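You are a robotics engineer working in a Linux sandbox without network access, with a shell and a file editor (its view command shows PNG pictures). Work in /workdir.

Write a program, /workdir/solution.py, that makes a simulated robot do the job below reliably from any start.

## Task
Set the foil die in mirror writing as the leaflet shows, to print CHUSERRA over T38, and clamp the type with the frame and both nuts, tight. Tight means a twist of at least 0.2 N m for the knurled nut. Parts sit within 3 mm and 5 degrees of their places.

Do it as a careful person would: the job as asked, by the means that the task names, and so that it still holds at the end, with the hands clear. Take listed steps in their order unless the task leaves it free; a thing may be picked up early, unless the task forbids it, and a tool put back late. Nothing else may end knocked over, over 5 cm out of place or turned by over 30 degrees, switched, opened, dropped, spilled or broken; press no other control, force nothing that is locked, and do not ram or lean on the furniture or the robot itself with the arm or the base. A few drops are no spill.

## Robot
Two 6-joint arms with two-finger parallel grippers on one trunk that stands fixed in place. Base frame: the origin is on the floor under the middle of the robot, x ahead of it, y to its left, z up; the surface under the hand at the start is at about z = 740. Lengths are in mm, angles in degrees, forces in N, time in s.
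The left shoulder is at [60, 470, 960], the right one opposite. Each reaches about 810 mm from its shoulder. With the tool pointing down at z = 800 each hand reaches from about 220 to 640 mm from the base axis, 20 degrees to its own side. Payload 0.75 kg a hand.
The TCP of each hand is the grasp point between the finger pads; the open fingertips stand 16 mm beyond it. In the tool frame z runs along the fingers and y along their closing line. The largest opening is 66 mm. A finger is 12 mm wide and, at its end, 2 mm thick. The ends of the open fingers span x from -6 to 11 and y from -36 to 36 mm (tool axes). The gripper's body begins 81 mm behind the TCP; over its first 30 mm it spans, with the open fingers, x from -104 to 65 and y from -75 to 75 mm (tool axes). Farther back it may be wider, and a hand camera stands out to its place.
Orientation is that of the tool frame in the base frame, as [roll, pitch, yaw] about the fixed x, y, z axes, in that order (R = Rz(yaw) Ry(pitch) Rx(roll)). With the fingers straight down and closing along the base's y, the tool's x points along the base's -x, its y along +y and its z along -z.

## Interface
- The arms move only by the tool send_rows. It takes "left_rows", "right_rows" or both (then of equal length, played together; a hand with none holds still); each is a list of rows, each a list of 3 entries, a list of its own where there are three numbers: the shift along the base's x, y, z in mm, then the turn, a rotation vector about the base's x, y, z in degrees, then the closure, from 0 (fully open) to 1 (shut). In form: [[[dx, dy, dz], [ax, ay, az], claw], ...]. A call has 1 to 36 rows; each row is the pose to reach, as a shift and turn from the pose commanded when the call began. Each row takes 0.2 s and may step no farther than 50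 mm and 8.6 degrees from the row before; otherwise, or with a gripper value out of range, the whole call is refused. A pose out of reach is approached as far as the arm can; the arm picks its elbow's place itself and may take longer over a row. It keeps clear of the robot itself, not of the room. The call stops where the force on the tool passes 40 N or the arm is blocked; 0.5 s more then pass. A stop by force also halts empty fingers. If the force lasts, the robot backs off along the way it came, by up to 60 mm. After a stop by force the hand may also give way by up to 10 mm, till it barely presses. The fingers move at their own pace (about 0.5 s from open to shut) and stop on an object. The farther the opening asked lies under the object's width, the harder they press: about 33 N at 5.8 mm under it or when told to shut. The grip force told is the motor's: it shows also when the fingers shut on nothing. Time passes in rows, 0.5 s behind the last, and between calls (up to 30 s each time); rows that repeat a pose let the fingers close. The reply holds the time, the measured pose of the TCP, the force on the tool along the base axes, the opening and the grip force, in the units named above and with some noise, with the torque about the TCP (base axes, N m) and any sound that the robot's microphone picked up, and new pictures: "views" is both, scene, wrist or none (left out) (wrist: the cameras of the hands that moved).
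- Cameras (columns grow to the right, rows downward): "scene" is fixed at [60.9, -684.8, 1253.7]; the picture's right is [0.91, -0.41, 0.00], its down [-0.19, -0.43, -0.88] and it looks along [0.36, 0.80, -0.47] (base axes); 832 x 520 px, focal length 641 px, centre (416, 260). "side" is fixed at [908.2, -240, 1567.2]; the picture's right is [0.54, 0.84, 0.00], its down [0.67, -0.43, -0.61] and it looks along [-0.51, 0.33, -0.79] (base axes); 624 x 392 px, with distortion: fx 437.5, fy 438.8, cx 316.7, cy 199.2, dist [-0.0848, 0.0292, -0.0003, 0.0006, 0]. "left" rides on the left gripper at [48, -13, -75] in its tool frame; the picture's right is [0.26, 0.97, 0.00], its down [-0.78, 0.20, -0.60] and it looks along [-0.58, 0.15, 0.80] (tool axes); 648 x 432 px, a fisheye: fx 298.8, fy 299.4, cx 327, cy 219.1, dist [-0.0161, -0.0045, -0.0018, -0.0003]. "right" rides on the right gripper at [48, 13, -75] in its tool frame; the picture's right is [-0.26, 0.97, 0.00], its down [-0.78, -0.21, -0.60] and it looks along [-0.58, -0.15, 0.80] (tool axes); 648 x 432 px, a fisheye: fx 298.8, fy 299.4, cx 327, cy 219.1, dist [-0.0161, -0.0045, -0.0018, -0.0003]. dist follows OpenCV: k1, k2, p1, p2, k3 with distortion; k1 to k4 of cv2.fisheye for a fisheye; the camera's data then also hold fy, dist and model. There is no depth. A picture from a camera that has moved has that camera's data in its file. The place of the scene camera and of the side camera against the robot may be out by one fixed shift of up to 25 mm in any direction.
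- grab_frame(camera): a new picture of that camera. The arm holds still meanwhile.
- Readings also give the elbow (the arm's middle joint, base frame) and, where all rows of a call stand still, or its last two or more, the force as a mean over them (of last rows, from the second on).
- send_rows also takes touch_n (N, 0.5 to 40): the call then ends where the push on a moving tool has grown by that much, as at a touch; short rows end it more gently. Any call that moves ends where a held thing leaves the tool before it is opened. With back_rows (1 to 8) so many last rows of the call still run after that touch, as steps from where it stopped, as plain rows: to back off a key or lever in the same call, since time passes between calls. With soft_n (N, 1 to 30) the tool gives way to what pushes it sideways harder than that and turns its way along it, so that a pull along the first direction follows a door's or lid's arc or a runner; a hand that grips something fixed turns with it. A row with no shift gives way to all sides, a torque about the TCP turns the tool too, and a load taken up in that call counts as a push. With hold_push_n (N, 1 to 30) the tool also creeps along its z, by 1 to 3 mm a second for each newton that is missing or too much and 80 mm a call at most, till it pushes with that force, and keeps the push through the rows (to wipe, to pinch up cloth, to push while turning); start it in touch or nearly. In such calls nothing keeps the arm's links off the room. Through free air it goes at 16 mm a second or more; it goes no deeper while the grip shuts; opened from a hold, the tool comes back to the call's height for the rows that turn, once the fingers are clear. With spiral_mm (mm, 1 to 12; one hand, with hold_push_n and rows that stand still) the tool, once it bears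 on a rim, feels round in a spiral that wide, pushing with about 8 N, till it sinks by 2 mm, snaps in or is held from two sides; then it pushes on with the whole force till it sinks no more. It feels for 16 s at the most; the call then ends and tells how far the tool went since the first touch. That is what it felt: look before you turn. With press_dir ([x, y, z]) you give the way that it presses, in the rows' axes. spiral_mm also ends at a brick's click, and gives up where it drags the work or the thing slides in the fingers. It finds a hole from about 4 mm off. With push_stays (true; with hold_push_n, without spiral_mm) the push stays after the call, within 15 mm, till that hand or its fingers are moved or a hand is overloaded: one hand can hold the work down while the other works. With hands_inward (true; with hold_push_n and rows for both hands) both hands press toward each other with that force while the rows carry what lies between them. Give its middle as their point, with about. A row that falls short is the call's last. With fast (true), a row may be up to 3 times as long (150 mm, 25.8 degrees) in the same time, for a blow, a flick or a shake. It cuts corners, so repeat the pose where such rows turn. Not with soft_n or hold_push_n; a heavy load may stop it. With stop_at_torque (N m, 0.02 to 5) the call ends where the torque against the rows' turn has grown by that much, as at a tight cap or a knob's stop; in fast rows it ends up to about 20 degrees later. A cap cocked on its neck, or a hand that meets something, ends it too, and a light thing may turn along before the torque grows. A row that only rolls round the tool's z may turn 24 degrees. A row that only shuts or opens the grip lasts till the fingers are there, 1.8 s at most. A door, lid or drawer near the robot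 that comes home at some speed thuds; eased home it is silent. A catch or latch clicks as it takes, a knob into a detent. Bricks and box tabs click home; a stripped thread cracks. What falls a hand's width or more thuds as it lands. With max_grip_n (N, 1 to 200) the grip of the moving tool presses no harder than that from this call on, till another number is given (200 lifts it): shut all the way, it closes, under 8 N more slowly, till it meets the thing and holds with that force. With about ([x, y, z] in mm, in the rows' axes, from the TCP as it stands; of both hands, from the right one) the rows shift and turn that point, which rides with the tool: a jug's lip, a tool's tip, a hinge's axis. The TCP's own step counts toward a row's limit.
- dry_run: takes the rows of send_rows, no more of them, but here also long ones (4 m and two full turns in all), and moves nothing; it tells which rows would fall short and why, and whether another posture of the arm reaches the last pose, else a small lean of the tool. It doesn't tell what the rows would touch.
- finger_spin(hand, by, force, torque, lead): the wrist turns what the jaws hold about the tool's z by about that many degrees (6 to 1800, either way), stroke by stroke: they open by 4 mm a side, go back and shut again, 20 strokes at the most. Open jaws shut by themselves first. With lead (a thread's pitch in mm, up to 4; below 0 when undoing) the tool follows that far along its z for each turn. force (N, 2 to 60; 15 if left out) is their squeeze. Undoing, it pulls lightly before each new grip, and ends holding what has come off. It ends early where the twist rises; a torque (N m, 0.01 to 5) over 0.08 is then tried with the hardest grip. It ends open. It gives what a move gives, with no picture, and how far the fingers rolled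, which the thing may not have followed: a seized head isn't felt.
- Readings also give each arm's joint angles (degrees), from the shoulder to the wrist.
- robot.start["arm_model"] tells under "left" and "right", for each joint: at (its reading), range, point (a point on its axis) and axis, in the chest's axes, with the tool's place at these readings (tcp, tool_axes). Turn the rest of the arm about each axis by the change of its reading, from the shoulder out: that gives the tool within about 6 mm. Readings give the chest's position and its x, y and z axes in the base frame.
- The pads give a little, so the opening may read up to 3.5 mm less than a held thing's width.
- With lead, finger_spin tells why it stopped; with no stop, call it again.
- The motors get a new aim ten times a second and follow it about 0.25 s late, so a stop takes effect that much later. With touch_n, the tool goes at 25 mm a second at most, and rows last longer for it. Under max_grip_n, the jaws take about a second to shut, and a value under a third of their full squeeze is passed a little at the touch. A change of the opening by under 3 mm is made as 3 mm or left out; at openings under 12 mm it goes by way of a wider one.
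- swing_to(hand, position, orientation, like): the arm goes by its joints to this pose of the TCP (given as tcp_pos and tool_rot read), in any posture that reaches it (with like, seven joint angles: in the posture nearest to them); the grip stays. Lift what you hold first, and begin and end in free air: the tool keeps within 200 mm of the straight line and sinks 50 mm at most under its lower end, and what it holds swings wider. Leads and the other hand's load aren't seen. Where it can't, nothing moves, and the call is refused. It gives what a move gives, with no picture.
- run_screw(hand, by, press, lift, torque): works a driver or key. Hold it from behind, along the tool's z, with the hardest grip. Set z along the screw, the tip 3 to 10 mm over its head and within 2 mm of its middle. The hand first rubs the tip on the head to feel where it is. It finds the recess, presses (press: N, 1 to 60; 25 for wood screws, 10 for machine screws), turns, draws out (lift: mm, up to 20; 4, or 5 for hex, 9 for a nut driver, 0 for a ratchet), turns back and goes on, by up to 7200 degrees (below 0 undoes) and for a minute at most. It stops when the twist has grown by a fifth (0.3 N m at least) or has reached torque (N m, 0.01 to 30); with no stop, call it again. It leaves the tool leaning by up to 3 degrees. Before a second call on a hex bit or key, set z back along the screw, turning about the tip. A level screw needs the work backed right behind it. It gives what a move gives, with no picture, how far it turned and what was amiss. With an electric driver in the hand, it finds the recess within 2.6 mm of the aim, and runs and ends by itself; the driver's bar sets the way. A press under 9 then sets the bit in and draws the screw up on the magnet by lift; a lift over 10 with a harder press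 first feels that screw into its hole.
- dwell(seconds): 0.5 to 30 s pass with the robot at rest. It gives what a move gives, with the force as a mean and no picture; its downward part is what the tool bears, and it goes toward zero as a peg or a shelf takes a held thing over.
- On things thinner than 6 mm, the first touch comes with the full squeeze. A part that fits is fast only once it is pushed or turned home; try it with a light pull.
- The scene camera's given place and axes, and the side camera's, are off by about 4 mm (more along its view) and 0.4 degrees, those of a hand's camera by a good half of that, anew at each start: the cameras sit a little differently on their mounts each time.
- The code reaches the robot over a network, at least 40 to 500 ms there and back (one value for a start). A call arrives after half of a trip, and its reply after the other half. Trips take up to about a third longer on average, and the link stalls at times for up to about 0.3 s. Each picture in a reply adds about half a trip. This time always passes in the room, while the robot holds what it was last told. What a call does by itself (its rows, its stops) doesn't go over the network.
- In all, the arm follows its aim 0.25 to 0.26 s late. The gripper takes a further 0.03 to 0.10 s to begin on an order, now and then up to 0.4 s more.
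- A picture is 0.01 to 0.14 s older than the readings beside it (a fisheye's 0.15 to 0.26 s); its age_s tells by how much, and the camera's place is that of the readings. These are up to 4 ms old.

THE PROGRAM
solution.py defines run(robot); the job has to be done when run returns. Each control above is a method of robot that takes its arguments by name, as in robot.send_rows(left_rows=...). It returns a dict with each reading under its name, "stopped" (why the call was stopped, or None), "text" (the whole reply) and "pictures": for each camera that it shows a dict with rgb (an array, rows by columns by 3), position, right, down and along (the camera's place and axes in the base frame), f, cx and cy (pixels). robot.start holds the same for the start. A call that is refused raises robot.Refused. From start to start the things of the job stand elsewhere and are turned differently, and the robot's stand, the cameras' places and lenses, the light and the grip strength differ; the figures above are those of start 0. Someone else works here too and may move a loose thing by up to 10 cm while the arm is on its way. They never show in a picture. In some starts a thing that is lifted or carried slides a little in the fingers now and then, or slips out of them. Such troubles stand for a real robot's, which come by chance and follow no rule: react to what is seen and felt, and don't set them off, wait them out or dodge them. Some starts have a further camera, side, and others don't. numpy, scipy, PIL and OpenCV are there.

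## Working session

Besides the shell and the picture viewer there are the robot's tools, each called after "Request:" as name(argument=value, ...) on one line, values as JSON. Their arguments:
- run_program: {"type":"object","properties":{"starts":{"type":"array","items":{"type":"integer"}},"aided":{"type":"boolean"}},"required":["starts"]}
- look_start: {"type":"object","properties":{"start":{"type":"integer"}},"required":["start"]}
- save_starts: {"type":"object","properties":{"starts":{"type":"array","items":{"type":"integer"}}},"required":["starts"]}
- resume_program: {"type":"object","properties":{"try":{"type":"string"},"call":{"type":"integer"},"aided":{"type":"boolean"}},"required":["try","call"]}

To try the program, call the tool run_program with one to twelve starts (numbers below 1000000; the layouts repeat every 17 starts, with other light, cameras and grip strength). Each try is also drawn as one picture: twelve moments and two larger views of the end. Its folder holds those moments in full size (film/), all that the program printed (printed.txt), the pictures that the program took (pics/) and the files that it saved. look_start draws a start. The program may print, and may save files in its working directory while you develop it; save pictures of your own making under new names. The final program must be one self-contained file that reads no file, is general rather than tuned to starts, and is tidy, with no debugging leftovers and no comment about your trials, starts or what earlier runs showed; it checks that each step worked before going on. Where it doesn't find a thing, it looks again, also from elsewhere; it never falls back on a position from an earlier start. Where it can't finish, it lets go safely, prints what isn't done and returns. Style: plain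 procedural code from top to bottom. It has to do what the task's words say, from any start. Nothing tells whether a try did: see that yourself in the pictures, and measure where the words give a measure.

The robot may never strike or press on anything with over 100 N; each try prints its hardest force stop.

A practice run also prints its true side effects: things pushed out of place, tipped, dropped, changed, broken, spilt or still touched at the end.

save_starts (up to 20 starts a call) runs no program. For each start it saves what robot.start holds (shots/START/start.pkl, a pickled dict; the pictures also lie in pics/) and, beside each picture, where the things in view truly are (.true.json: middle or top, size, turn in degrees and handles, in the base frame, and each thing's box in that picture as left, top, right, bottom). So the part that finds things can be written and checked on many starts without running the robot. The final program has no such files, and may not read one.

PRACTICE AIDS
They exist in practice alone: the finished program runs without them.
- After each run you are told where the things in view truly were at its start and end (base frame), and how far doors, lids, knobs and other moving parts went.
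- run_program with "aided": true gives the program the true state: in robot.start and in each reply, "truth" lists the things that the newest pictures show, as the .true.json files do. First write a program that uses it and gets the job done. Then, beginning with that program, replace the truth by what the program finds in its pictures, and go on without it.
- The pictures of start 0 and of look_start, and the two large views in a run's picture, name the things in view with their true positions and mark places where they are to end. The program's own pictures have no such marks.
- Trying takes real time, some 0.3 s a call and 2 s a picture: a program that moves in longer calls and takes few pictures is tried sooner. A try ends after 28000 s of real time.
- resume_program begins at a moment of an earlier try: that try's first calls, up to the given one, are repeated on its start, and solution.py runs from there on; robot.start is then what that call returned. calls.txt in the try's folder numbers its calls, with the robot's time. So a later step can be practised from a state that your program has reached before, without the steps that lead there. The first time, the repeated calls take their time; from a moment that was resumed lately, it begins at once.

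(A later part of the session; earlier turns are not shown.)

```bash
cd /workdir; cat p/00_head.py p/10_geometry.py p/20_arm.py p/30_motion.py
```

```text
"""Sets CHUSERRA over T38 in the type holder, then clamps the type with the frame and both nuts.

Lengths are in mm and angles in degrees. A pose is a 4 x 4 matrix in the base frame; most helpers also take stacks of them.
"""
from contextlib import suppress
from itertools import chain

import cv2
import numpy as np
from scipy.optimize import least_squares
from scipy.spatial.transform import Rotation

TABLE = 740.0
MAT = TABLE + 8


class Record:
    """Holds named values."""

    def __init__(self, **values):
        vars(self).update(values)


class Mishap(Exception):
    """Raised when a step did not work and has to be tried anew."""


class Unfinished(Exception):
    """Raised when the job cannot be taken any further."""


S = Record()  # what the robot knows during one run


# ---------------------------------------------------------------- geometry

X, Y, Z = 0, 1, 2


def turn(axis, angle):
    angle = np.radians(angle)
    pose = np.tile(np.eye(4), np.shape(angle) + (1, 1))
    a, b = (axis + 1) % 3, (axis + 2) % 3
    pose[..., a, a] = pose[..., b, b] = np.cos(angle)
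    pose[..., b, a] = np.sin(angle)
    pose[..., a, b] = -np.sin(angle)
    return pose


def shift(x, y, z):
    place = np.stack(np.broadcast_arrays(x, y, z), -1)
    pose = np.tile(np.eye(4), place.shape[:-1] + (1, 1))
    pose[..., :3, 3] = place
    return pose


def placed(pose, place):
    """The same orientation at another place."""
    pose = pose + 0 * shift(*np.moveaxis(place, -1, 0))
    pose[..., :3, 3] = place
    return pose


def nudged(pose, step):
    """Turns a pose about its origin by the rotation vector step[:3] and shifts it by step[3:]."""
    moved = pose.copy()
    moved[:3, :3] = cv2.Rodrigues(np.radians(step[:3]))[0] @ pose[:3, :3]
    moved[:3, 3] += step[3:]
    return moved


def difference(pose, origin):
    """The step that nudges origin to pose."""
    spin = Rotation.from_matrix(pose[..., :3, :3] @ np.swapaxes(origin[..., :3, :3], -1, -2))
    return np.concatenate([spin.as_rotvec(degrees=True), pose[..., :3, 3] - origin[..., :3, 3]], -1)


def apply(pose, points):
    return points @ np.swapaxes(pose[..., :3, :3], -1, -2) + pose[..., None, :3, 3]


def norm(vectors):
    return np.linalg.norm(vectors, axis=-1)


def unit(vectors):
    return vectors / np.maximum(norm(vectors), 1e-9)[..., None]


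def heading(pose):
    return np.degrees(np.arctan2(pose[..., 1, 0], pose[..., 0, 0]))


def lean(pose):
    return np.degrees(np.arccos(np.clip(pose[..., 2, 2], -1, 1)))


def grid(*axes):
    """All combinations of the given values, as one flat array for each axis."""
    return [values.ravel() for values in np.meshgrid(*axes, indexing="ij")]


def best_of(entries, default=None):
    """The entry whose first item is the highest."""
    return max(entries, key=lambda entry: entry[0], default=default)


inverse = np.linalg.inv
DOWN = turn(Y, 180)


# ---------------------------------------------------------------- arm kinematics

UPPER_ARM = np.array([59.55, 0, 300])
FOREARM = 300.0
HAND = 199.75


def forward(arm, q):
    q = np.moveaxis(q, -1, 0)
    return (shift(*arm.shoulder) @ turn(Z, -arm.side * q[0]) @ turn(Y, q[1]) @ shift(*UPPER_ARM)
            @ turn(Y, q[2] - 90) @ shift(FOREARM, 0, 0) @ turn(X, -arm.side * q[3]) @ turn(Y, q[4])
            @ turn(X, -arm.side * q[5]) @ shift(HAND, 0, 0) @ turn(Y, 90))


def wrist(arm, tool):
    """The wrist centre as seen from the shoulder."""
    return tool[..., :3, 3] - HAND * tool[..., :3, 2] - arm.shoulder


def backward(arm, tool):
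    centre, upper = wrist(arm, tool), norm(UPPER_ARM)
    span = np.minimum(norm(centre), upper + FOREARM - 1e-6)
    bend = np.arctan2(UPPER_ARM[0], UPPER_ARM[2])
    waist = np.degrees(np.arctan2(centre[..., 1], centre[..., 0]))
    shoulder = np.degrees(np.arctan2(norm(centre[..., :2]), centre[..., 2]) - bend
                          - np.arccos(np.clip((upper**2 + span**2 - FOREARM**2) / (2 * upper * span), -1, 1)))
    elbow = 180 + np.degrees(bend - np.arccos((upper**2 + FOREARM**2 - span**2) / (2 * upper * FOREARM)))
    rest = turn(Y, 90 - shoulder - elbow) @ turn(Z, -waist) @ tool @ turn(Y, -90)
    roll = np.degrees(np.arctan2(rest[..., 1, 0], -rest[..., 2, 0]))
    pitch = np.degrees(np.arccos(np.clip(rest[..., 0, 0], -1, 1)))
    spin = np.degrees(np.arctan2(rest[..., 0, 1], rest[..., 0, 2]))
    return np.stack([-arm.side * waist, shoulder, elbow, -arm.side * roll, pitch, -arm.side * spin], -1)


def leverage(arm, q):
    """How far out the wrist is, from -1 (folded) to 1 (stretched); the joints sag in step with it."""
    out = (UPPER_ARM[0] * np.cos(np.radians(q[..., 1])) + UPPER_ARM[2] * np.sin(np.radians(q[..., 1]))
           + FOREARM * np.sin(np.radians(q[..., 1] + q[..., 2])))
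    return out / 150 - 3


def true_pose(arm, q):
    """Where the tool really is at these readings: the joints and the shoulder's place are off by the arm's errors."""
    return shift(*arm.error[6:]) @ forward(arm, q + arm.error[:6])


def joints_for(arm, tool):
    """The joint readings at which the tool truly has this pose."""
    return backward(arm, shift(*-arm.error[6:]) @ tool) - arm.error[:6]


def read_joints(arm):
    pose = shift(*S.reply[arm.name + "_tcp_pos"])
    pose[:3, :3] = Rotation.from_euler("xyz", S.reply[arm.name + "_tool_rot"], degrees=True).as_matrix()
    return backward(arm, pose)


def tool_pose(arm):
    return true_pose(arm, read_joints(arm))


def opening(arm):
    return S.reply[arm.name + "_grip_width"]


# ---------------------------------------------------------------- motion

WIDEST = 66.0
REACH = 578.0  # from the shoulder to the wrist
UP = np.array([0, 0, 1.0])
GENTLE, FIRM = 10, 200  # limits of the grip in N; a part that slips out of a gentle grip is not flung away


def lag(arm, q):
    """How far the soft joints rest from their aim when they arrive in their present directions."""
    out = leverage(arm, q)
    sag = np.array([0, 1.19 + 0.54 * out, 0.44 + 0.1 * out, 0, -0.07, 0])
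    friction = np.array([0.15, 1.08 + 0.24 * out, 0.43, 0.17, 0.26, 0.15])
    return sag + arm.bias.mean(0) + arm.direction * ((arm.bias[1] - arm.bias[0]) / 2 - friction)


def restart(arm):
    """Takes the arm's present pose as the one that it was sent to."""
    arm.aim = arm.farthest = read_joints(arm)
    arm.goal = tool_pose(arm)


def lose_track():
    """A stop sets the motors of both arms to new aims, which are known only roughly."""
    for arm in S.arms:
        restart(arm)
        arm.astray = True


def play(arm, aims, **options):
    """Sends joint aims as rows, in as many calls as the limits ask for."""
    rows, haste = [arm.aim], 3 if options.get("fast") else 1
    for aim in aims:
        step = difference(forward(arm, aim), forward(arm, rows[-1]))
        parts = int(max(norm(step[:3]) / 7.8, norm(step[3:]) / 44, np.abs(aim - rows[-1]).max() / 12) / haste) + 1
        rows += list(np.linspace(rows[-1], aim, parts + 1)[1:])
    rows = np.array(rows[1:])
    while len(rows):
        steps = difference(forward(arm, rows[:36]), forward(arm, arm.aim))
        count = int(np.cumprod(norm(steps[:, :3]) < 165).sum())
        message = [[step[3:].tolist(), step[:3].tolist(), arm.closure] for step in steps[:count]]
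        S.reply = S.robot.send_rows(**{arm.name + "_rows": message}, **(options if count == len(rows) else {}))
        arm.aim, rows = rows[count - 1], rows[count:]
        if S.reply["stopped"] or "out of reach" in S.reply["text"]:
            lose_track()
            raise Mishap(S.reply["stopped"] or "a pose is out of reach")


def follow(arm, path, **options):
    """Leads the joints along a path, aiming ahead of them by their lag."""
    aims = []
    for q in path:
        arm.direction = np.where(np.abs(q - arm.farthest) > 0.15, np.sign(q - arm.farthest), arm.direction)
        arm.farthest = np.where((q - arm.farthest) * arm.direction > 0, q, arm.farthest)
        aims.append(q - lag(arm, q))
    arm.goal = true_pose(arm, path[-1])
    play(arm, aims + aims[-1:], **options)


def relax(arm):
    """Takes the strain out of the joints, so that the hand stays where it is when it is set free."""
    arm.direction, arm.farthest = np.zeros(6), read_joints(arm)
    follow(arm, [arm.farthest])


def eased(share):
    share = np.clip(share, 0, 1)
    return share**2 * (3 - 2 * share)


def line(arm, start, end, pace):
    """Joint path of a straight move between two tool poses, at pace mm a row and slow at both ends."""
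    step = difference(end, start)
    count = int(max(norm(step[3:]) / pace, norm(step[:3]) / min(pace, 5))) + 3
    return joints_for(arm, np.array([nudged(start, step * share) for share in eased(np.arange(1, count + 1) / count)]))


def move(arm, *poses, pace=4, **options):
    """Goes straight from one tool pose to the next."""
    follow(arm, np.concatenate([line(arm, start, end, pace) for start, end in zip((arm.goal,) + poses, poses)]), **options)


def sweep(arm, start, end):
    """Joint path between two tool poses that turns the wrist the way its joints allow and keeps the height between theirs."""
    first, last = joints_for(arm, start), joints_for(arm, end)
    count = int(max(norm(end[:3, 3] - start[:3, 3]) / 28, np.abs(last - first).max() / 6)) + 2
    share = np.arange(1, count + 1)[:, None] / count
    share = (share + eased(share)) / 2
    poses = true_pose(arm, first + (last - first) * share)
    poses[:, 2, 3] = start[2, 3] + (end[2, 3] - start[2, 3]) * share[:, 0]
    return joints_for(arm, within_reach(arm, poses, REACH + 10))


def within_reach(arm, poses, reach):
    """Tool poses drawn towards the shoulder, where they lie too far from it."""
    x, y, z = np.moveaxis(wrist(arm, poses) - arm.error[6:], -1, 0)
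    share = np.minimum(np.sqrt(reach**2 - z**2) / np.hypot(x, y) - 1, 0)
    return shift(x * share, y * share, 0) @ poses


def land(arm, pose, tolerance, way=-UP, loop=0.7, **options):
    """Brings the tool to rest at a pose. The joints stick when they start from rest, so each try comes in anew along
    the given way, with a loop of some degrees for the joints that would hardly turn, and is corrected by the last miss.
    """
    q = joints_for(arm, pose)
    back = joints_for(arm, shift(*-10 * way) @ pose) - q
    aside = np.where(np.abs(back) > 0.1, np.sign(back), -arm.direction) * np.maximum(loop - np.abs(back), 0)
    share = np.arange(1, 11)[:, None] / 10
    arrival = q + back * (1 - eased((share - 0.2) / 0.8)) + aside * (1 - eased(share * 2))
    for _ in range(6):
        follow(arm, np.r_[line(arm, arm.goal, true_pose(arm, q + back + aside), 8), arrival], **options)
        arm.bias[(arm.direction > 0).astype(int), np.arange(6)] += np.clip(0.6 * (read_joints(arm) - q), -0.4, 0.4)
        if norm(tool_pose(arm)[:3, 3] - pose[:3, 3]) < tolerance:
            break


def anchor(arm, pose):
    """Swings the motors' aim to a pose in free air, so that it is exactly known again."""
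    q = joints_for(arm, pose)
    aim = forward(arm, q)
    angles = Rotation.from_matrix(aim[:3, :3]).as_euler("xyz", degrees=True)
    S.reply = S.robot.swing_to(hand=arm.name, position=aim[:3, 3].tolist(), orientation=angles.tolist(), like=np.insert(q, 2, 0).tolist())
    restart(arm)
    arm.aim, arm.astray = q, False


def set_jaws(arm, width, force=FIRM):
    """Opens or shuts the fingers. Tells the opening that they then have."""
    closure = float(np.clip(1 - width / WIDEST, 0, 1))
    if (closure, force) != (arm.closure, arm.force):
        arm.closure, arm.force = closure, force
        play(arm, [arm.aim] * 2, max_grip_n=force)
    return opening(arm)
```

```bash
cd /workdir; cat p/40_camera.py p/45_shapes.py p/50_edges.py
```

```text
# ---------------------------------------------------------------- pictures

# A finger as convex pieces; x and z in the tool frame, y from the middle of the jaws when they are shut.
FINGER = [np.array([(x, y, z) for x, z, *across in piece for y in across]) for piece in (
    [(6, 16.4, 0.2, 2.5), (-3.4, 16.4, 0.2, 2.5), (17, -37, 5.5, 26), (-22, -37, 5.5, 26)],
    [(17, -37, 5.5, 26), (23.6, -44, 6.2, 28), (26, -51, 6.8, 30), (22, -58, 7.4, 30), (-28, -56, 7, 28), (-22, -37, 5.5, 26)],
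    [(17, -58, 7.5, 31), (17, -80, 9, 31), (-21, -58, 7.5, 31), (-21, -80, 9, 31)])]


def on_both_fingers(points, width):
    return [(points + [0, width / 2, 0]) * [1, side, 1] for side in (1, -1)]


def bent(angle, lens):
    square = angle * angle
    return 1 + square * (lens[0] + square * (lens[1] + square * (lens[2] + square * lens[3])))


def pixels(view, local):
    """Where points given in the camera's own axes show in its fisheye picture."""
    radius = np.hypot(local[..., 0], local[..., 1]) + 1e-9
    angle = np.arctan2(radius, local[..., 2])
    return local[..., :2] * (angle * bent(angle, view.lens) / radius)[..., None] * view.focal + view.centre


def project(view, points):
    return pixels(view, (points - view.pose[:3, 3]) @ view.pose[:3, :3])


def rays(view, spots):
    flat = (spots - view.centre) / view.focal
    angle = norm(flat)
    for _ in range(5):
        angle = norm(flat) / bent(angle, view.lens)
    return np.concatenate([unit(flat) * np.sin(angle)[..., None], np.cos(angle)[..., None]], -1) @ view.pose[:3, :3].T


def at_height(view, spots, height):
    ray = rays(view, spots)
    return view.pose[:3, 3] + ray * ((height - view.pose[2, 3]) / np.minimum(ray[..., 2], -0.05))[..., None]


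def sample(image, spots):
    """The picture's values at any array of pixel positions; zero outside it."""
    flat = spots.reshape(-1, 2).astype(np.float32)
    padded = np.resize(flat, (len(flat) // 1024 + 1, 1024, 2))
    values = cv2.remap(np.asarray(image, np.float32), padded, None, cv2.INTER_LINEAR)
    return values.reshape((-1,) + image.shape[2:])[:len(flat)].reshape(spots.shape[:-1] + image.shape[2:])


def light(view):
    """The picture in linear light."""
    return cv2.LUT(view.rgb, np.linspace(0, 1, 256, dtype=np.float32) ** 2.2)


def outline(view, points):
    """The outline of a convex body in the picture."""
    sight = points - view.pose[:3, 3]
    axis = unit(unit(sight).mean(0))
    across = np.linalg.svd(axis[None])[2][1:]
    corners = points[cv2.convexHull((sight @ across.T / (sight @ axis)[:, None]).astype(np.float32), returnPoints=False).ravel()]
    return project(view, np.linspace(corners, np.roll(corners, -1, 0), 8, endpoint=False, axis=1).reshape(-1, 3))


def painted(view, bodies, grow=0):
    """Mask of the pixels that convex bodies cover."""
    mask = np.zeros(view.rgb.shape[:2], np.uint8)
    for body in bodies:
        cv2.fillPoly(mask, [np.round(outline(view, body) * 8).astype(np.int32)], 1, shift=3)
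    return cv2.dilate(mask, cv2.getStructuringElement(cv2.MORPH_ELLIPSE, (2 * grow + 1,) * 2)) > 0


def clear_of_fingers(view, margin):
    tool = view.pose @ inverse(view.arm.mount)
    fingers = [apply(tool, side) for piece in FINGER for side in on_both_fingers(piece, view.opening)]
    rows, columns = np.indices(view.rgb.shape[:2])
    inside = np.hypot(columns - view.centre[0], rows - view.centre[1]) < 1.05 * view.focal[0]
    return inside & ~painted(view, fingers, margin)


def given_pose(picture):
    pose = shift(*picture["position"])
    pose[:3, :3] = Rotation.from_matrix(np.array([picture["right"], picture["down"], picture["along"]]).T).as_matrix()
    return pose


def new_view(arm, margin=3):
    """The hand camera's picture in the last reply, with its colours sorted out."""
    picture = S.reply["pictures"][arm.name]
    q = read_joints(arm)
    view = Record(arm=arm, q=q, opening=opening(arm), pose=true_pose(arm, q) @ arm.mount, rgb=picture["rgb"],
                  focal=np.array([picture["f"], picture["fy"]]), centre=np.array([picture["cx"], picture["cy"]]),
                  lens=picture["dist"])
    view.clear = clear_of_fingers(view, margin)
    smooth = cv2.GaussianBlur(view.rgb.astype(np.float32), (0, 0), 0.8)
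    red, green, blue = np.moveaxis(np.log(smooth + 6), -1, 0)
    blue, yellow, bright = blue - red, green - (blue + red) / 2, smooth.mean(-1)
    lit = view.clear & (bright > 40)
    counts, levels = np.histogram(blue[lit], np.arange(-0.1, 0.9, 0.02))
    counts = np.convolve(counts, np.ones(3), "same")
    mat = lit & (blue > levels[np.flatnonzero(counts >= counts.max() / 4)[-1]] - 0.08)
    if mat.sum() > 4000 and np.median(blue[mat]) > arm.mat_colour[0] - 0.12:
        arm.mat_colour = np.median(blue[mat]), np.median(yellow[mat])
    blue, yellow = blue - arm.mat_colour[0], yellow - arm.mat_colour[1]
    view.blue, view.bright = np.float16(blue), np.uint8(bright)
    view.brass = np.float16(np.clip((yellow - 0.085 - np.clip(bright - 200, 0, 30) / 700) / 0.04, -1, 1))
    view.steel = np.float16(np.clip(np.minimum(-blue - 0.12, 0.43 + blue - 2 * yellow) / 0.05, -1, 1) * lit)
    return view


# ---------------------------------------------------------------- shapes of the things

MAT_SIZE = np.array([236.0, 640.0])
WIDTHS = dict(zip("CHUSERAT386BO", (14.3, 15.7, 14.7, 12.1, 13.3, 14.5, 15.4, 14, 12, 13, 13, 14, 15)))
TYPE_HEIGHT, FACE_HEIGHT, FOOT_HEIGHT = 28.0, 26.5, 8.0
HOLDER_TOP, POCKET_FLOOR, STUD_TOP, STUD_X, ROW_Y = 20.0, 13.0, 40.0, 75.0, 18.0

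# The faces of the type from above, one digit of brightness for each square mm.
FACES = {"CHUSERA": """
.............. 1111111..111111. ..111...111111. ....1111...1 111111111111. 1......111111. 1..111333111133
.3567777631... 1577776226777751 167773.26788761 .267777752.. 1578777777763 ...13677777773 .....27872...11
178644579962.. .36997311379963. .27831..279972. .4986456883. .68655579974. ..15996559983. .....49995....1
184....169971. ..4996....6994.. ..67.....6996.. .494...1697. .661...6996.. ..2896..28971. ....1699871...1
173.....28994. ..4996....6994.. ..67.....6996.. .371...16981 .44....6996.. ..4995..28971. ....2898573...1
.2.......6997. ..4996....6994.. ..671....6996.. ..1..1368983 .1121..6995.. ..4995..28971. ....4997275...1
.........59981 ..499611116994.. ..671....6996.. ..136789997. ..164.16995.. ..2896..28971. ....6995.571..1
.........49983 ..499877778994.. ..671....6996.. .2689999973. ..178778995.. ..16984248971. ...28992.283..1
.........59983 ..599755558994.. ..671....6996.. 1699998752.. ..177568995.. ...1699889971. ...499821275..1
.........59981 ..4996....6994.. ..671....6996.. 49997531.... ..163..6995.. ....599538971. ...6998888971.1
141......6997. ..4996....6994.. ..571....6995.. 49962....141 12.2...6995.. ...3897118971. ..28995334583.1
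471.....28994. ..4996....6994.. ..482...17994.. 4994.....383 461....6995.. ..17994.28971. ..49971...175.1
483....169961. ..4996....6994.. ..2861.159982.. 1895....1584 482....6995.. ..49971.28971. .17995.....571.
388644579861.. .269972..379952. ...488779984... .48864457884 486554579973. .38983.148973. .489961...15851
.356677652.... 1678876226787751 ....3677752.... ..2577776641 3788878888871 37775..3777761 1677773...46763
.............. 1111111..111111. ......111...... ............ 111111111111. .111.......11. ..............1""", "T386BO": """
.1111111111111 .....1111... ............. ............. .............. .......11......
16877777777763 ..146777763. ..136777641.. .146777531... ...35677777751 ...146676642...
18755799755683 .1689855696. .16897479861. .2886579862.. ..48986689963. ..268865689741.
173..5996..273 .49994..286. .38983.38984. .286..169961. .17995.17994.. .279841.138983.
172..4996..161 .59982...54. .59982.28995. .163...38994. .28983.17994.. .59961....59961
.2...4996...2. .49993...... .49982.28994. .......18996. .17993.17994.. .7994.....39983
.....5996..... .16997321... .27995259972. ...3454489981 ..4896237994.. 18983.....28994
.....5996..... ..3799874... ..379888973.. .168988899981 ..2699889994.. 38983.....28994
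.....5996..... .26897552... .16896359862. .599952279983 .27986448993.. 38983.....28994
.....5996..... 179972...... .59971.17995. 189971..79981 .6996..17983.. 38983.....28994
.....5996..... 38995.....1. 17996...79971 18997..179971 17994..17993.. 17994.....39983
.....5996..... 38995....361 17996...69971 18997..28995. 17994...7993.. .5995.....59961
.....5996..... 179972...583 .69971.17996. .69981.49982. .6995..17994.. .38983...27983.
...13699731... .37997445881 .27996469972. .3899548984.. .379854589952. ..489743479841.
...37788873... ..246777765. ..256777652.. ..25787762... ..257777777751 ...367777753...
....111111.... .....1111... .....111..... ....1111..... .....111111111 .....13331....."""}
GLYPHS = {glyph: cv2.resize(np.float32([list(row) for row in rows.replace(".", "0").split()[index::len(glyphs)]]), None,
                            fx=4, fy=4, interpolation=cv2.INTER_CUBIC)[2:-2, 2:-2]
          for glyphs, rows in FACES.items() for index, glyph in enumerate(glyphs)}


def ring(corners):
    corners = np.array(corners, float)
    return np.stack([corners, np.roll(corners, -1, 0)], 1)


def rectangle(x, y0, y1, z):
    return ring([(-x, y0, z), (x, y0, z), (x, y1, z), (-x, y1, z)])


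def circle(x, z, radius, count=16):
    angle = np.arange(count) * 2 * np.pi / count
    return ring(np.c_[x + radius * np.cos(angle), radius * np.sin(angle), np.full(count, z)])


def prism(lower, upper):
    return np.concatenate([lower, upper, np.stack([lower[:, 0], upper[:, 0]], 1)])


def block(x, y0, y1, z0, z1):
    return prism(rectangle(x, y0, y1, z0), rectangle(x, y0, y1, z1))


def new_shape(edges, boxes, spacing):
    """A shape has points along its edges, to be looked for in pictures, and boxes (x0, y0, z0, x1, y1, z1) that hide things."""
    edges = np.concatenate(edges)
    span = edges[:, 1] - edges[:, 0]
    counts = np.maximum(norm(span) // spacing, 1).astype(int)
    which = np.repeat(np.arange(len(edges)), counts)
    share = np.concatenate([np.arange(1, count + 1) / (count + 1) for count in counts])
    return Record(points=edges[which, 0] + span[which] * share[:, None], along=unit(span)[which], which=which,
                  boxes=np.sort(np.reshape(boxes, (-1, 2, 3)).astype(float), 1))


def type_shape(glyph):
    """The edges of a type's body and, where it is known, of its glyph, which outshine those round the face."""
    x = WIDTHS.get(glyph, 14) / 2
    profile = [(12, 0), (12, FOOT_HEIGHT), (8, FOOT_HEIGHT), (8, FACE_HEIGHT)]
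    profile += [(-y, z) for y, z in profile[::-1]]
    edges = [prism(*(ring([(side, y, z) for y, z in profile]) for side in (-x, x)))]
    if glyph:
        edges = [edges[0][edges[0][..., 2].min(1) < FACE_HEIGHT]]
        fine = cv2.resize(GLYPHS[glyph], None, fx=4, fy=4, interpolation=cv2.INTER_CUBIC)
        for contour in cv2.findContours(np.uint8(fine > 4.5), cv2.RETR_LIST, cv2.CHAIN_APPROX_NONE)[0]:
            corners = (contour[::20, 0] - np.array(fine.shape[::-1]) / 2 + 0.5) * [1, -1] / 16
            edges.append(ring(np.c_[corners, np.full(len(corners), TYPE_HEIGHT - 0.3)]))
    return new_shape(edges, [(-x, -12, 0, x, 12, FOOT_HEIGHT), (-x, -8, 0, x, 8, FACE_HEIGHT)], 1.6)


def plate_boxes(x, y, long_x, short_x, near, far, z0, z1):
    """The boxes that make up a plate with a long and a short opening."""
    return ([(-x, y0, z0, x, y1, z1) for y0, y1 in ((far, y), (-near, near), (-y, -far))]
            + [(side * end, 0, z0, side * x, row * y, z1) for side in (1, -1) for end, row in ((long_x, 1), (short_x, -1))])


MAT_SHAPE = new_shape([block(118, -320, 320, TABLE - MAT, 0)], [(-118, -320, TABLE - MAT, 118, 320, 0)], 8)
HOLDER_SHAPE = new_shape(
    [block(92.3, -40, 40, 0, HOLDER_TOP), block(59, 5.4, 30.6, POCKET_FLOOR, HOLDER_TOP),
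     block(20.5, -30.6, -5.4, POCKET_FLOOR, HOLDER_TOP)],
    plate_boxes(92.3, 40, 59, 20.5, 5.4, 30.6, 0, HOLDER_TOP) + [(-92.3, -40, 0, 92.3, 40, POCKET_FLOOR)]
    + [(x - 4, -4, 0, x + 4, 4, STUD_TOP) for x in (-STUD_X, STUD_X)], 3)
FRAME_SHAPE = new_shape(
    [block(90, -30, 30, 0, 8), block(59.7, 9.2, 26.8, 0, 8), block(21.3, -26.8, -9.2, 0, 8),
     circle(STUD_X, 8, 4.6), circle(-STUD_X, 8, 4.6)], plate_boxes(90, 30, 59.7, 21.3, 9.2, 26.8, 0, 8), 3)
NUT_SHAPE = new_shape([circle(0, 10, 13, 32), circle(0, 0, 13, 32), circle(0, 10, 4)],
                      [(-x, -y, 0, x, y, 10) for x, y in ((12.4, 3.4), (11.1, 6.4), (9.1, 9.1), (6.4, 11.1), (3.4, 12.4))], 3)
TYPE_SHAPES = {glyph: type_shape(glyph) for glyph in [*WIDTHS, None]}


def type_skin():
    """Patches of a type's surface: their middles, and their normals as long as their areas."""
    patches = []
    for low, high in np.array([[(-7, -12, 0), (7, 12, FOOT_HEIGHT)], [(-7, -8, FOOT_HEIGHT), (7, 8, TYPE_HEIGHT - 0.5)]]):
        for axis in np.eye(3):
            cells = np.maximum(np.round((high - low) * (1 - axis) / 4), 1)
            middles = np.stack(grid(*[(np.arange(count) + 0.5) / count for count in cells]), 1)
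            area = np.prod(((high - low) / cells)[axis == 0])
            patches += [np.r_[low + (high - low) * (middle + axis * side / 2), axis * side * area] for middle in middles for side in (-1, 1)]
    patches = np.array(patches)
    return patches[(np.abs(patches[:, 2] - FOOT_HEIGHT) > 0.1) | (np.abs(patches[:, 1]) > 8)]


def nut_skin():
    patches = []
    for x, y, _ in circle(0, 0, 1)[:, 0]:
        patches += [(13 * x, 13 * y, z, 17 * x, 17 * y, 0) for z in (1.7, 5, 8.3)]
        patches += [(radius * x, radius * y, 10, 0, 0, 1.2 * radius) for radius in (5.5, 8.5, 11.5)]
    return np.array(patches)


def in_rows(points, width):
    """Which points of the holder or the frame lie in one of the two rows, taken to be so wide."""
    x, y = points[..., 0], points[..., 1]
    return (np.abs(np.abs(y) - ROW_Y) < width / 2) & (np.abs(x) < np.where(y > 0, 61, 23))


def frame_skin():
    patches = np.stack(grid(np.linspace(-86, 86, 21), [-28.4, -22, -14, -6, 0, 6, 14, 22, 28.4], 8, 0, 0, 55), 1)
    return patches[~in_rows(patches, 18)]


SKINS = {"type": type_skin(), "nut": nut_skin(), "frame": frame_skin()}


# ---------------------------------------------------------------- fitting shapes to the edges in pictures

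def hidden(eye, points, thing):
    back = inverse(thing.pose)
    eye, points = apply(back, eye[None]), apply(back, points)
    reach = norm(points - eye)[:, None]
    ray = (points - eye)[:, None] / reach[..., None] + 1e-9
    first, second = (thing.shape.boxes[:, 0] + 0.03 - eye) / ray, (thing.shape.boxes[:, 1] - 0.03 - eye) / ray
    enter, leave = np.minimum(first, second).max(2), np.maximum(first, second).min(2)
    return ((enter < leave) & (leave > 0) & (enter < reach - 0.02)).any(1)


def edge_offsets(view, spots, normals, reach):
    """How far along each normal the picture has an edge, and how clear it is."""
    steps = np.arange(-reach - 1, reach + 1.1, 0.5)
    beside = normals[:, ::-1] * [1.5, -1.5]
    profile = sample(light(view), np.array([spots - beside, spots, spots + beside])[:, :, None] + normals[:, None] * steps[:, None]).mean(0)
    slope = norm(profile[:, 2:] - profile[:, :-2])
    before, middle, after, steps = slope[:, :-2], slope[:, 1:-1], slope[:, 2:], steps[2:-2]
    contrast = (middle >= before) * (middle > after) * middle / (norm(profile[:, 2:-2]) + 0.01) ** 0.55
    best = (np.minimum(contrast, 0.1 + contrast / 10) * np.exp(-(steps / reach) ** 2)).argmax(1)
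    pick = np.arange(len(best)), best
    offset = steps[best] + (before - after)[pick] / np.minimum(before - 2 * middle + after, -1e-9)[pick] / 4
    return offset, np.clip(contrast[pick] / 0.05 - 0.35, 0, 1)


def visible_edges(view, thing, others):
    """The visible edge points of a thing, their edges' numbers and normals in the picture, and the pixels per mm across these."""
    eye, points = view.pose[:3, 3], apply(thing.pose, thing.shape.points)
    seen = np.flatnonzero((sample(view.clear, project(view, points)) > 0.99) & (norm(points - eye) < 420))
    for other in [thing] + others:
        seen = seen[~hidden(eye, points[seen], other)]
    points, along = points[seen], thing.shape.along[seen] @ thing.pose[:3, :3].T
    slopes = np.stack([project(view, points + axis * 0.1) - project(view, points) for axis in np.eye(3)], 1) * 10
    normals = unit(np.einsum("ni,nij->nj", along, slopes))[:, ::-1] * [-1, 1]
    return points, thing.shape.which[seen], normals, np.einsum("nij,nj->ni", slopes, normals)


def edge_misses(view, thing, others, reach):
    """Visible edge points of a thing, with the pixels by which they miss the picture's edges, their slopes and their weights."""
    points, which, normals, slopes = visible_edges(view, thing, others)
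    spots = project(view, points)
    offsets, weights = edge_offsets(view, spots, normals, reach)
    if reach < 3:
        apart = spots[:, None] - spots
        crowded = ((np.abs(np.sum(apart * normals[:, None], 2)) < 2.5) & (norm(apart) < 5.5)
                   & (np.abs(normals @ normals.T) > 0.93) & (np.abs(which[:, None] - which) > 1))
        points, offsets, slopes, weights = (values[~crowded.any(1)] for values in (points, offsets, slopes, weights))
    return points, offsets, slopes, weights


def scan(view, things, others, motions):
    """Of many motions, the one that lays the things' edges on the clearest edges in the picture."""
    found = [visible_edges(view, thing, others + things) for thing in things]
    points, _, normals, _ = (np.concatenate(column) for column in zip(*found))
    every = len(points) // 400 + 1
    points, normals, scores = points[::every], 1.5 * normals[::every], []
    shade = cv2.GaussianBlur(np.sqrt(light(view)), (0, 0), 0.7)
    for some in np.array_split(motions, len(motions) // 500 + 1):
        spots = project(view, apply(some, points))
        contrast = norm(sample(shade, spots + normals) - sample(shade, spots - normals)) * sample(view.clear, spots)
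        scores.append(np.sqrt(np.minimum(contrast, 0.25)).sum(1))
    return motions[np.concatenate(scores).argmax()]


def fit(views, things, spread, reaches=(6, 4, 2.5, 2, 2), others=(), axes=np.eye(4), pivot=None):
    """The rigid motion that lays the things' edges on the pictures' edges, and the share of edge points that then agree.

    spread gives the likely turn about and shift along the given axes; the turn is about the pivot.
    """
    pivot = things[0].pose[:3, 3] if pivot is None else pivot
    frame = np.kron(np.eye(2), axes[:3, :3])
    prior = frame @ np.diag(1 / np.square(spread, dtype=float)) @ frame.T
    step, motion = np.zeros(6), np.eye(4)
    for reach in reaches:
        moved = [Record(shape=thing.shape, pose=motion @ thing.pose) for thing in things]
        found = [edge_misses(view, thing, [other for other in moved if other is not thing] + list(others), reach)
                 for view in views for thing in moved]
        points, misses, slopes, weights = (np.concatenate(column) for column in zip(*found))
        slopes = np.c_[np.radians(np.cross(points - pivot - step[3:], slopes)), slopes]
        change = np.zeros(6)
        for _ in range(5):
            trust = weights / (1 + ((misses - slopes @ change) * 4 / reach) ** 2) * 4 / reach**2 * min(60 / (weights.sum() + 1), 1)
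            change = np.linalg.solve(slopes.T * trust @ slopes + prior, slopes.T * trust @ misses - prior @ step)
        step += change
        motion = nudged(shift(*pivot), step) @ shift(*-pivot)
    return motion, np.sum(weights * (np.abs(misses - slopes @ change) < 1)) / max(len(weights), 20)
```

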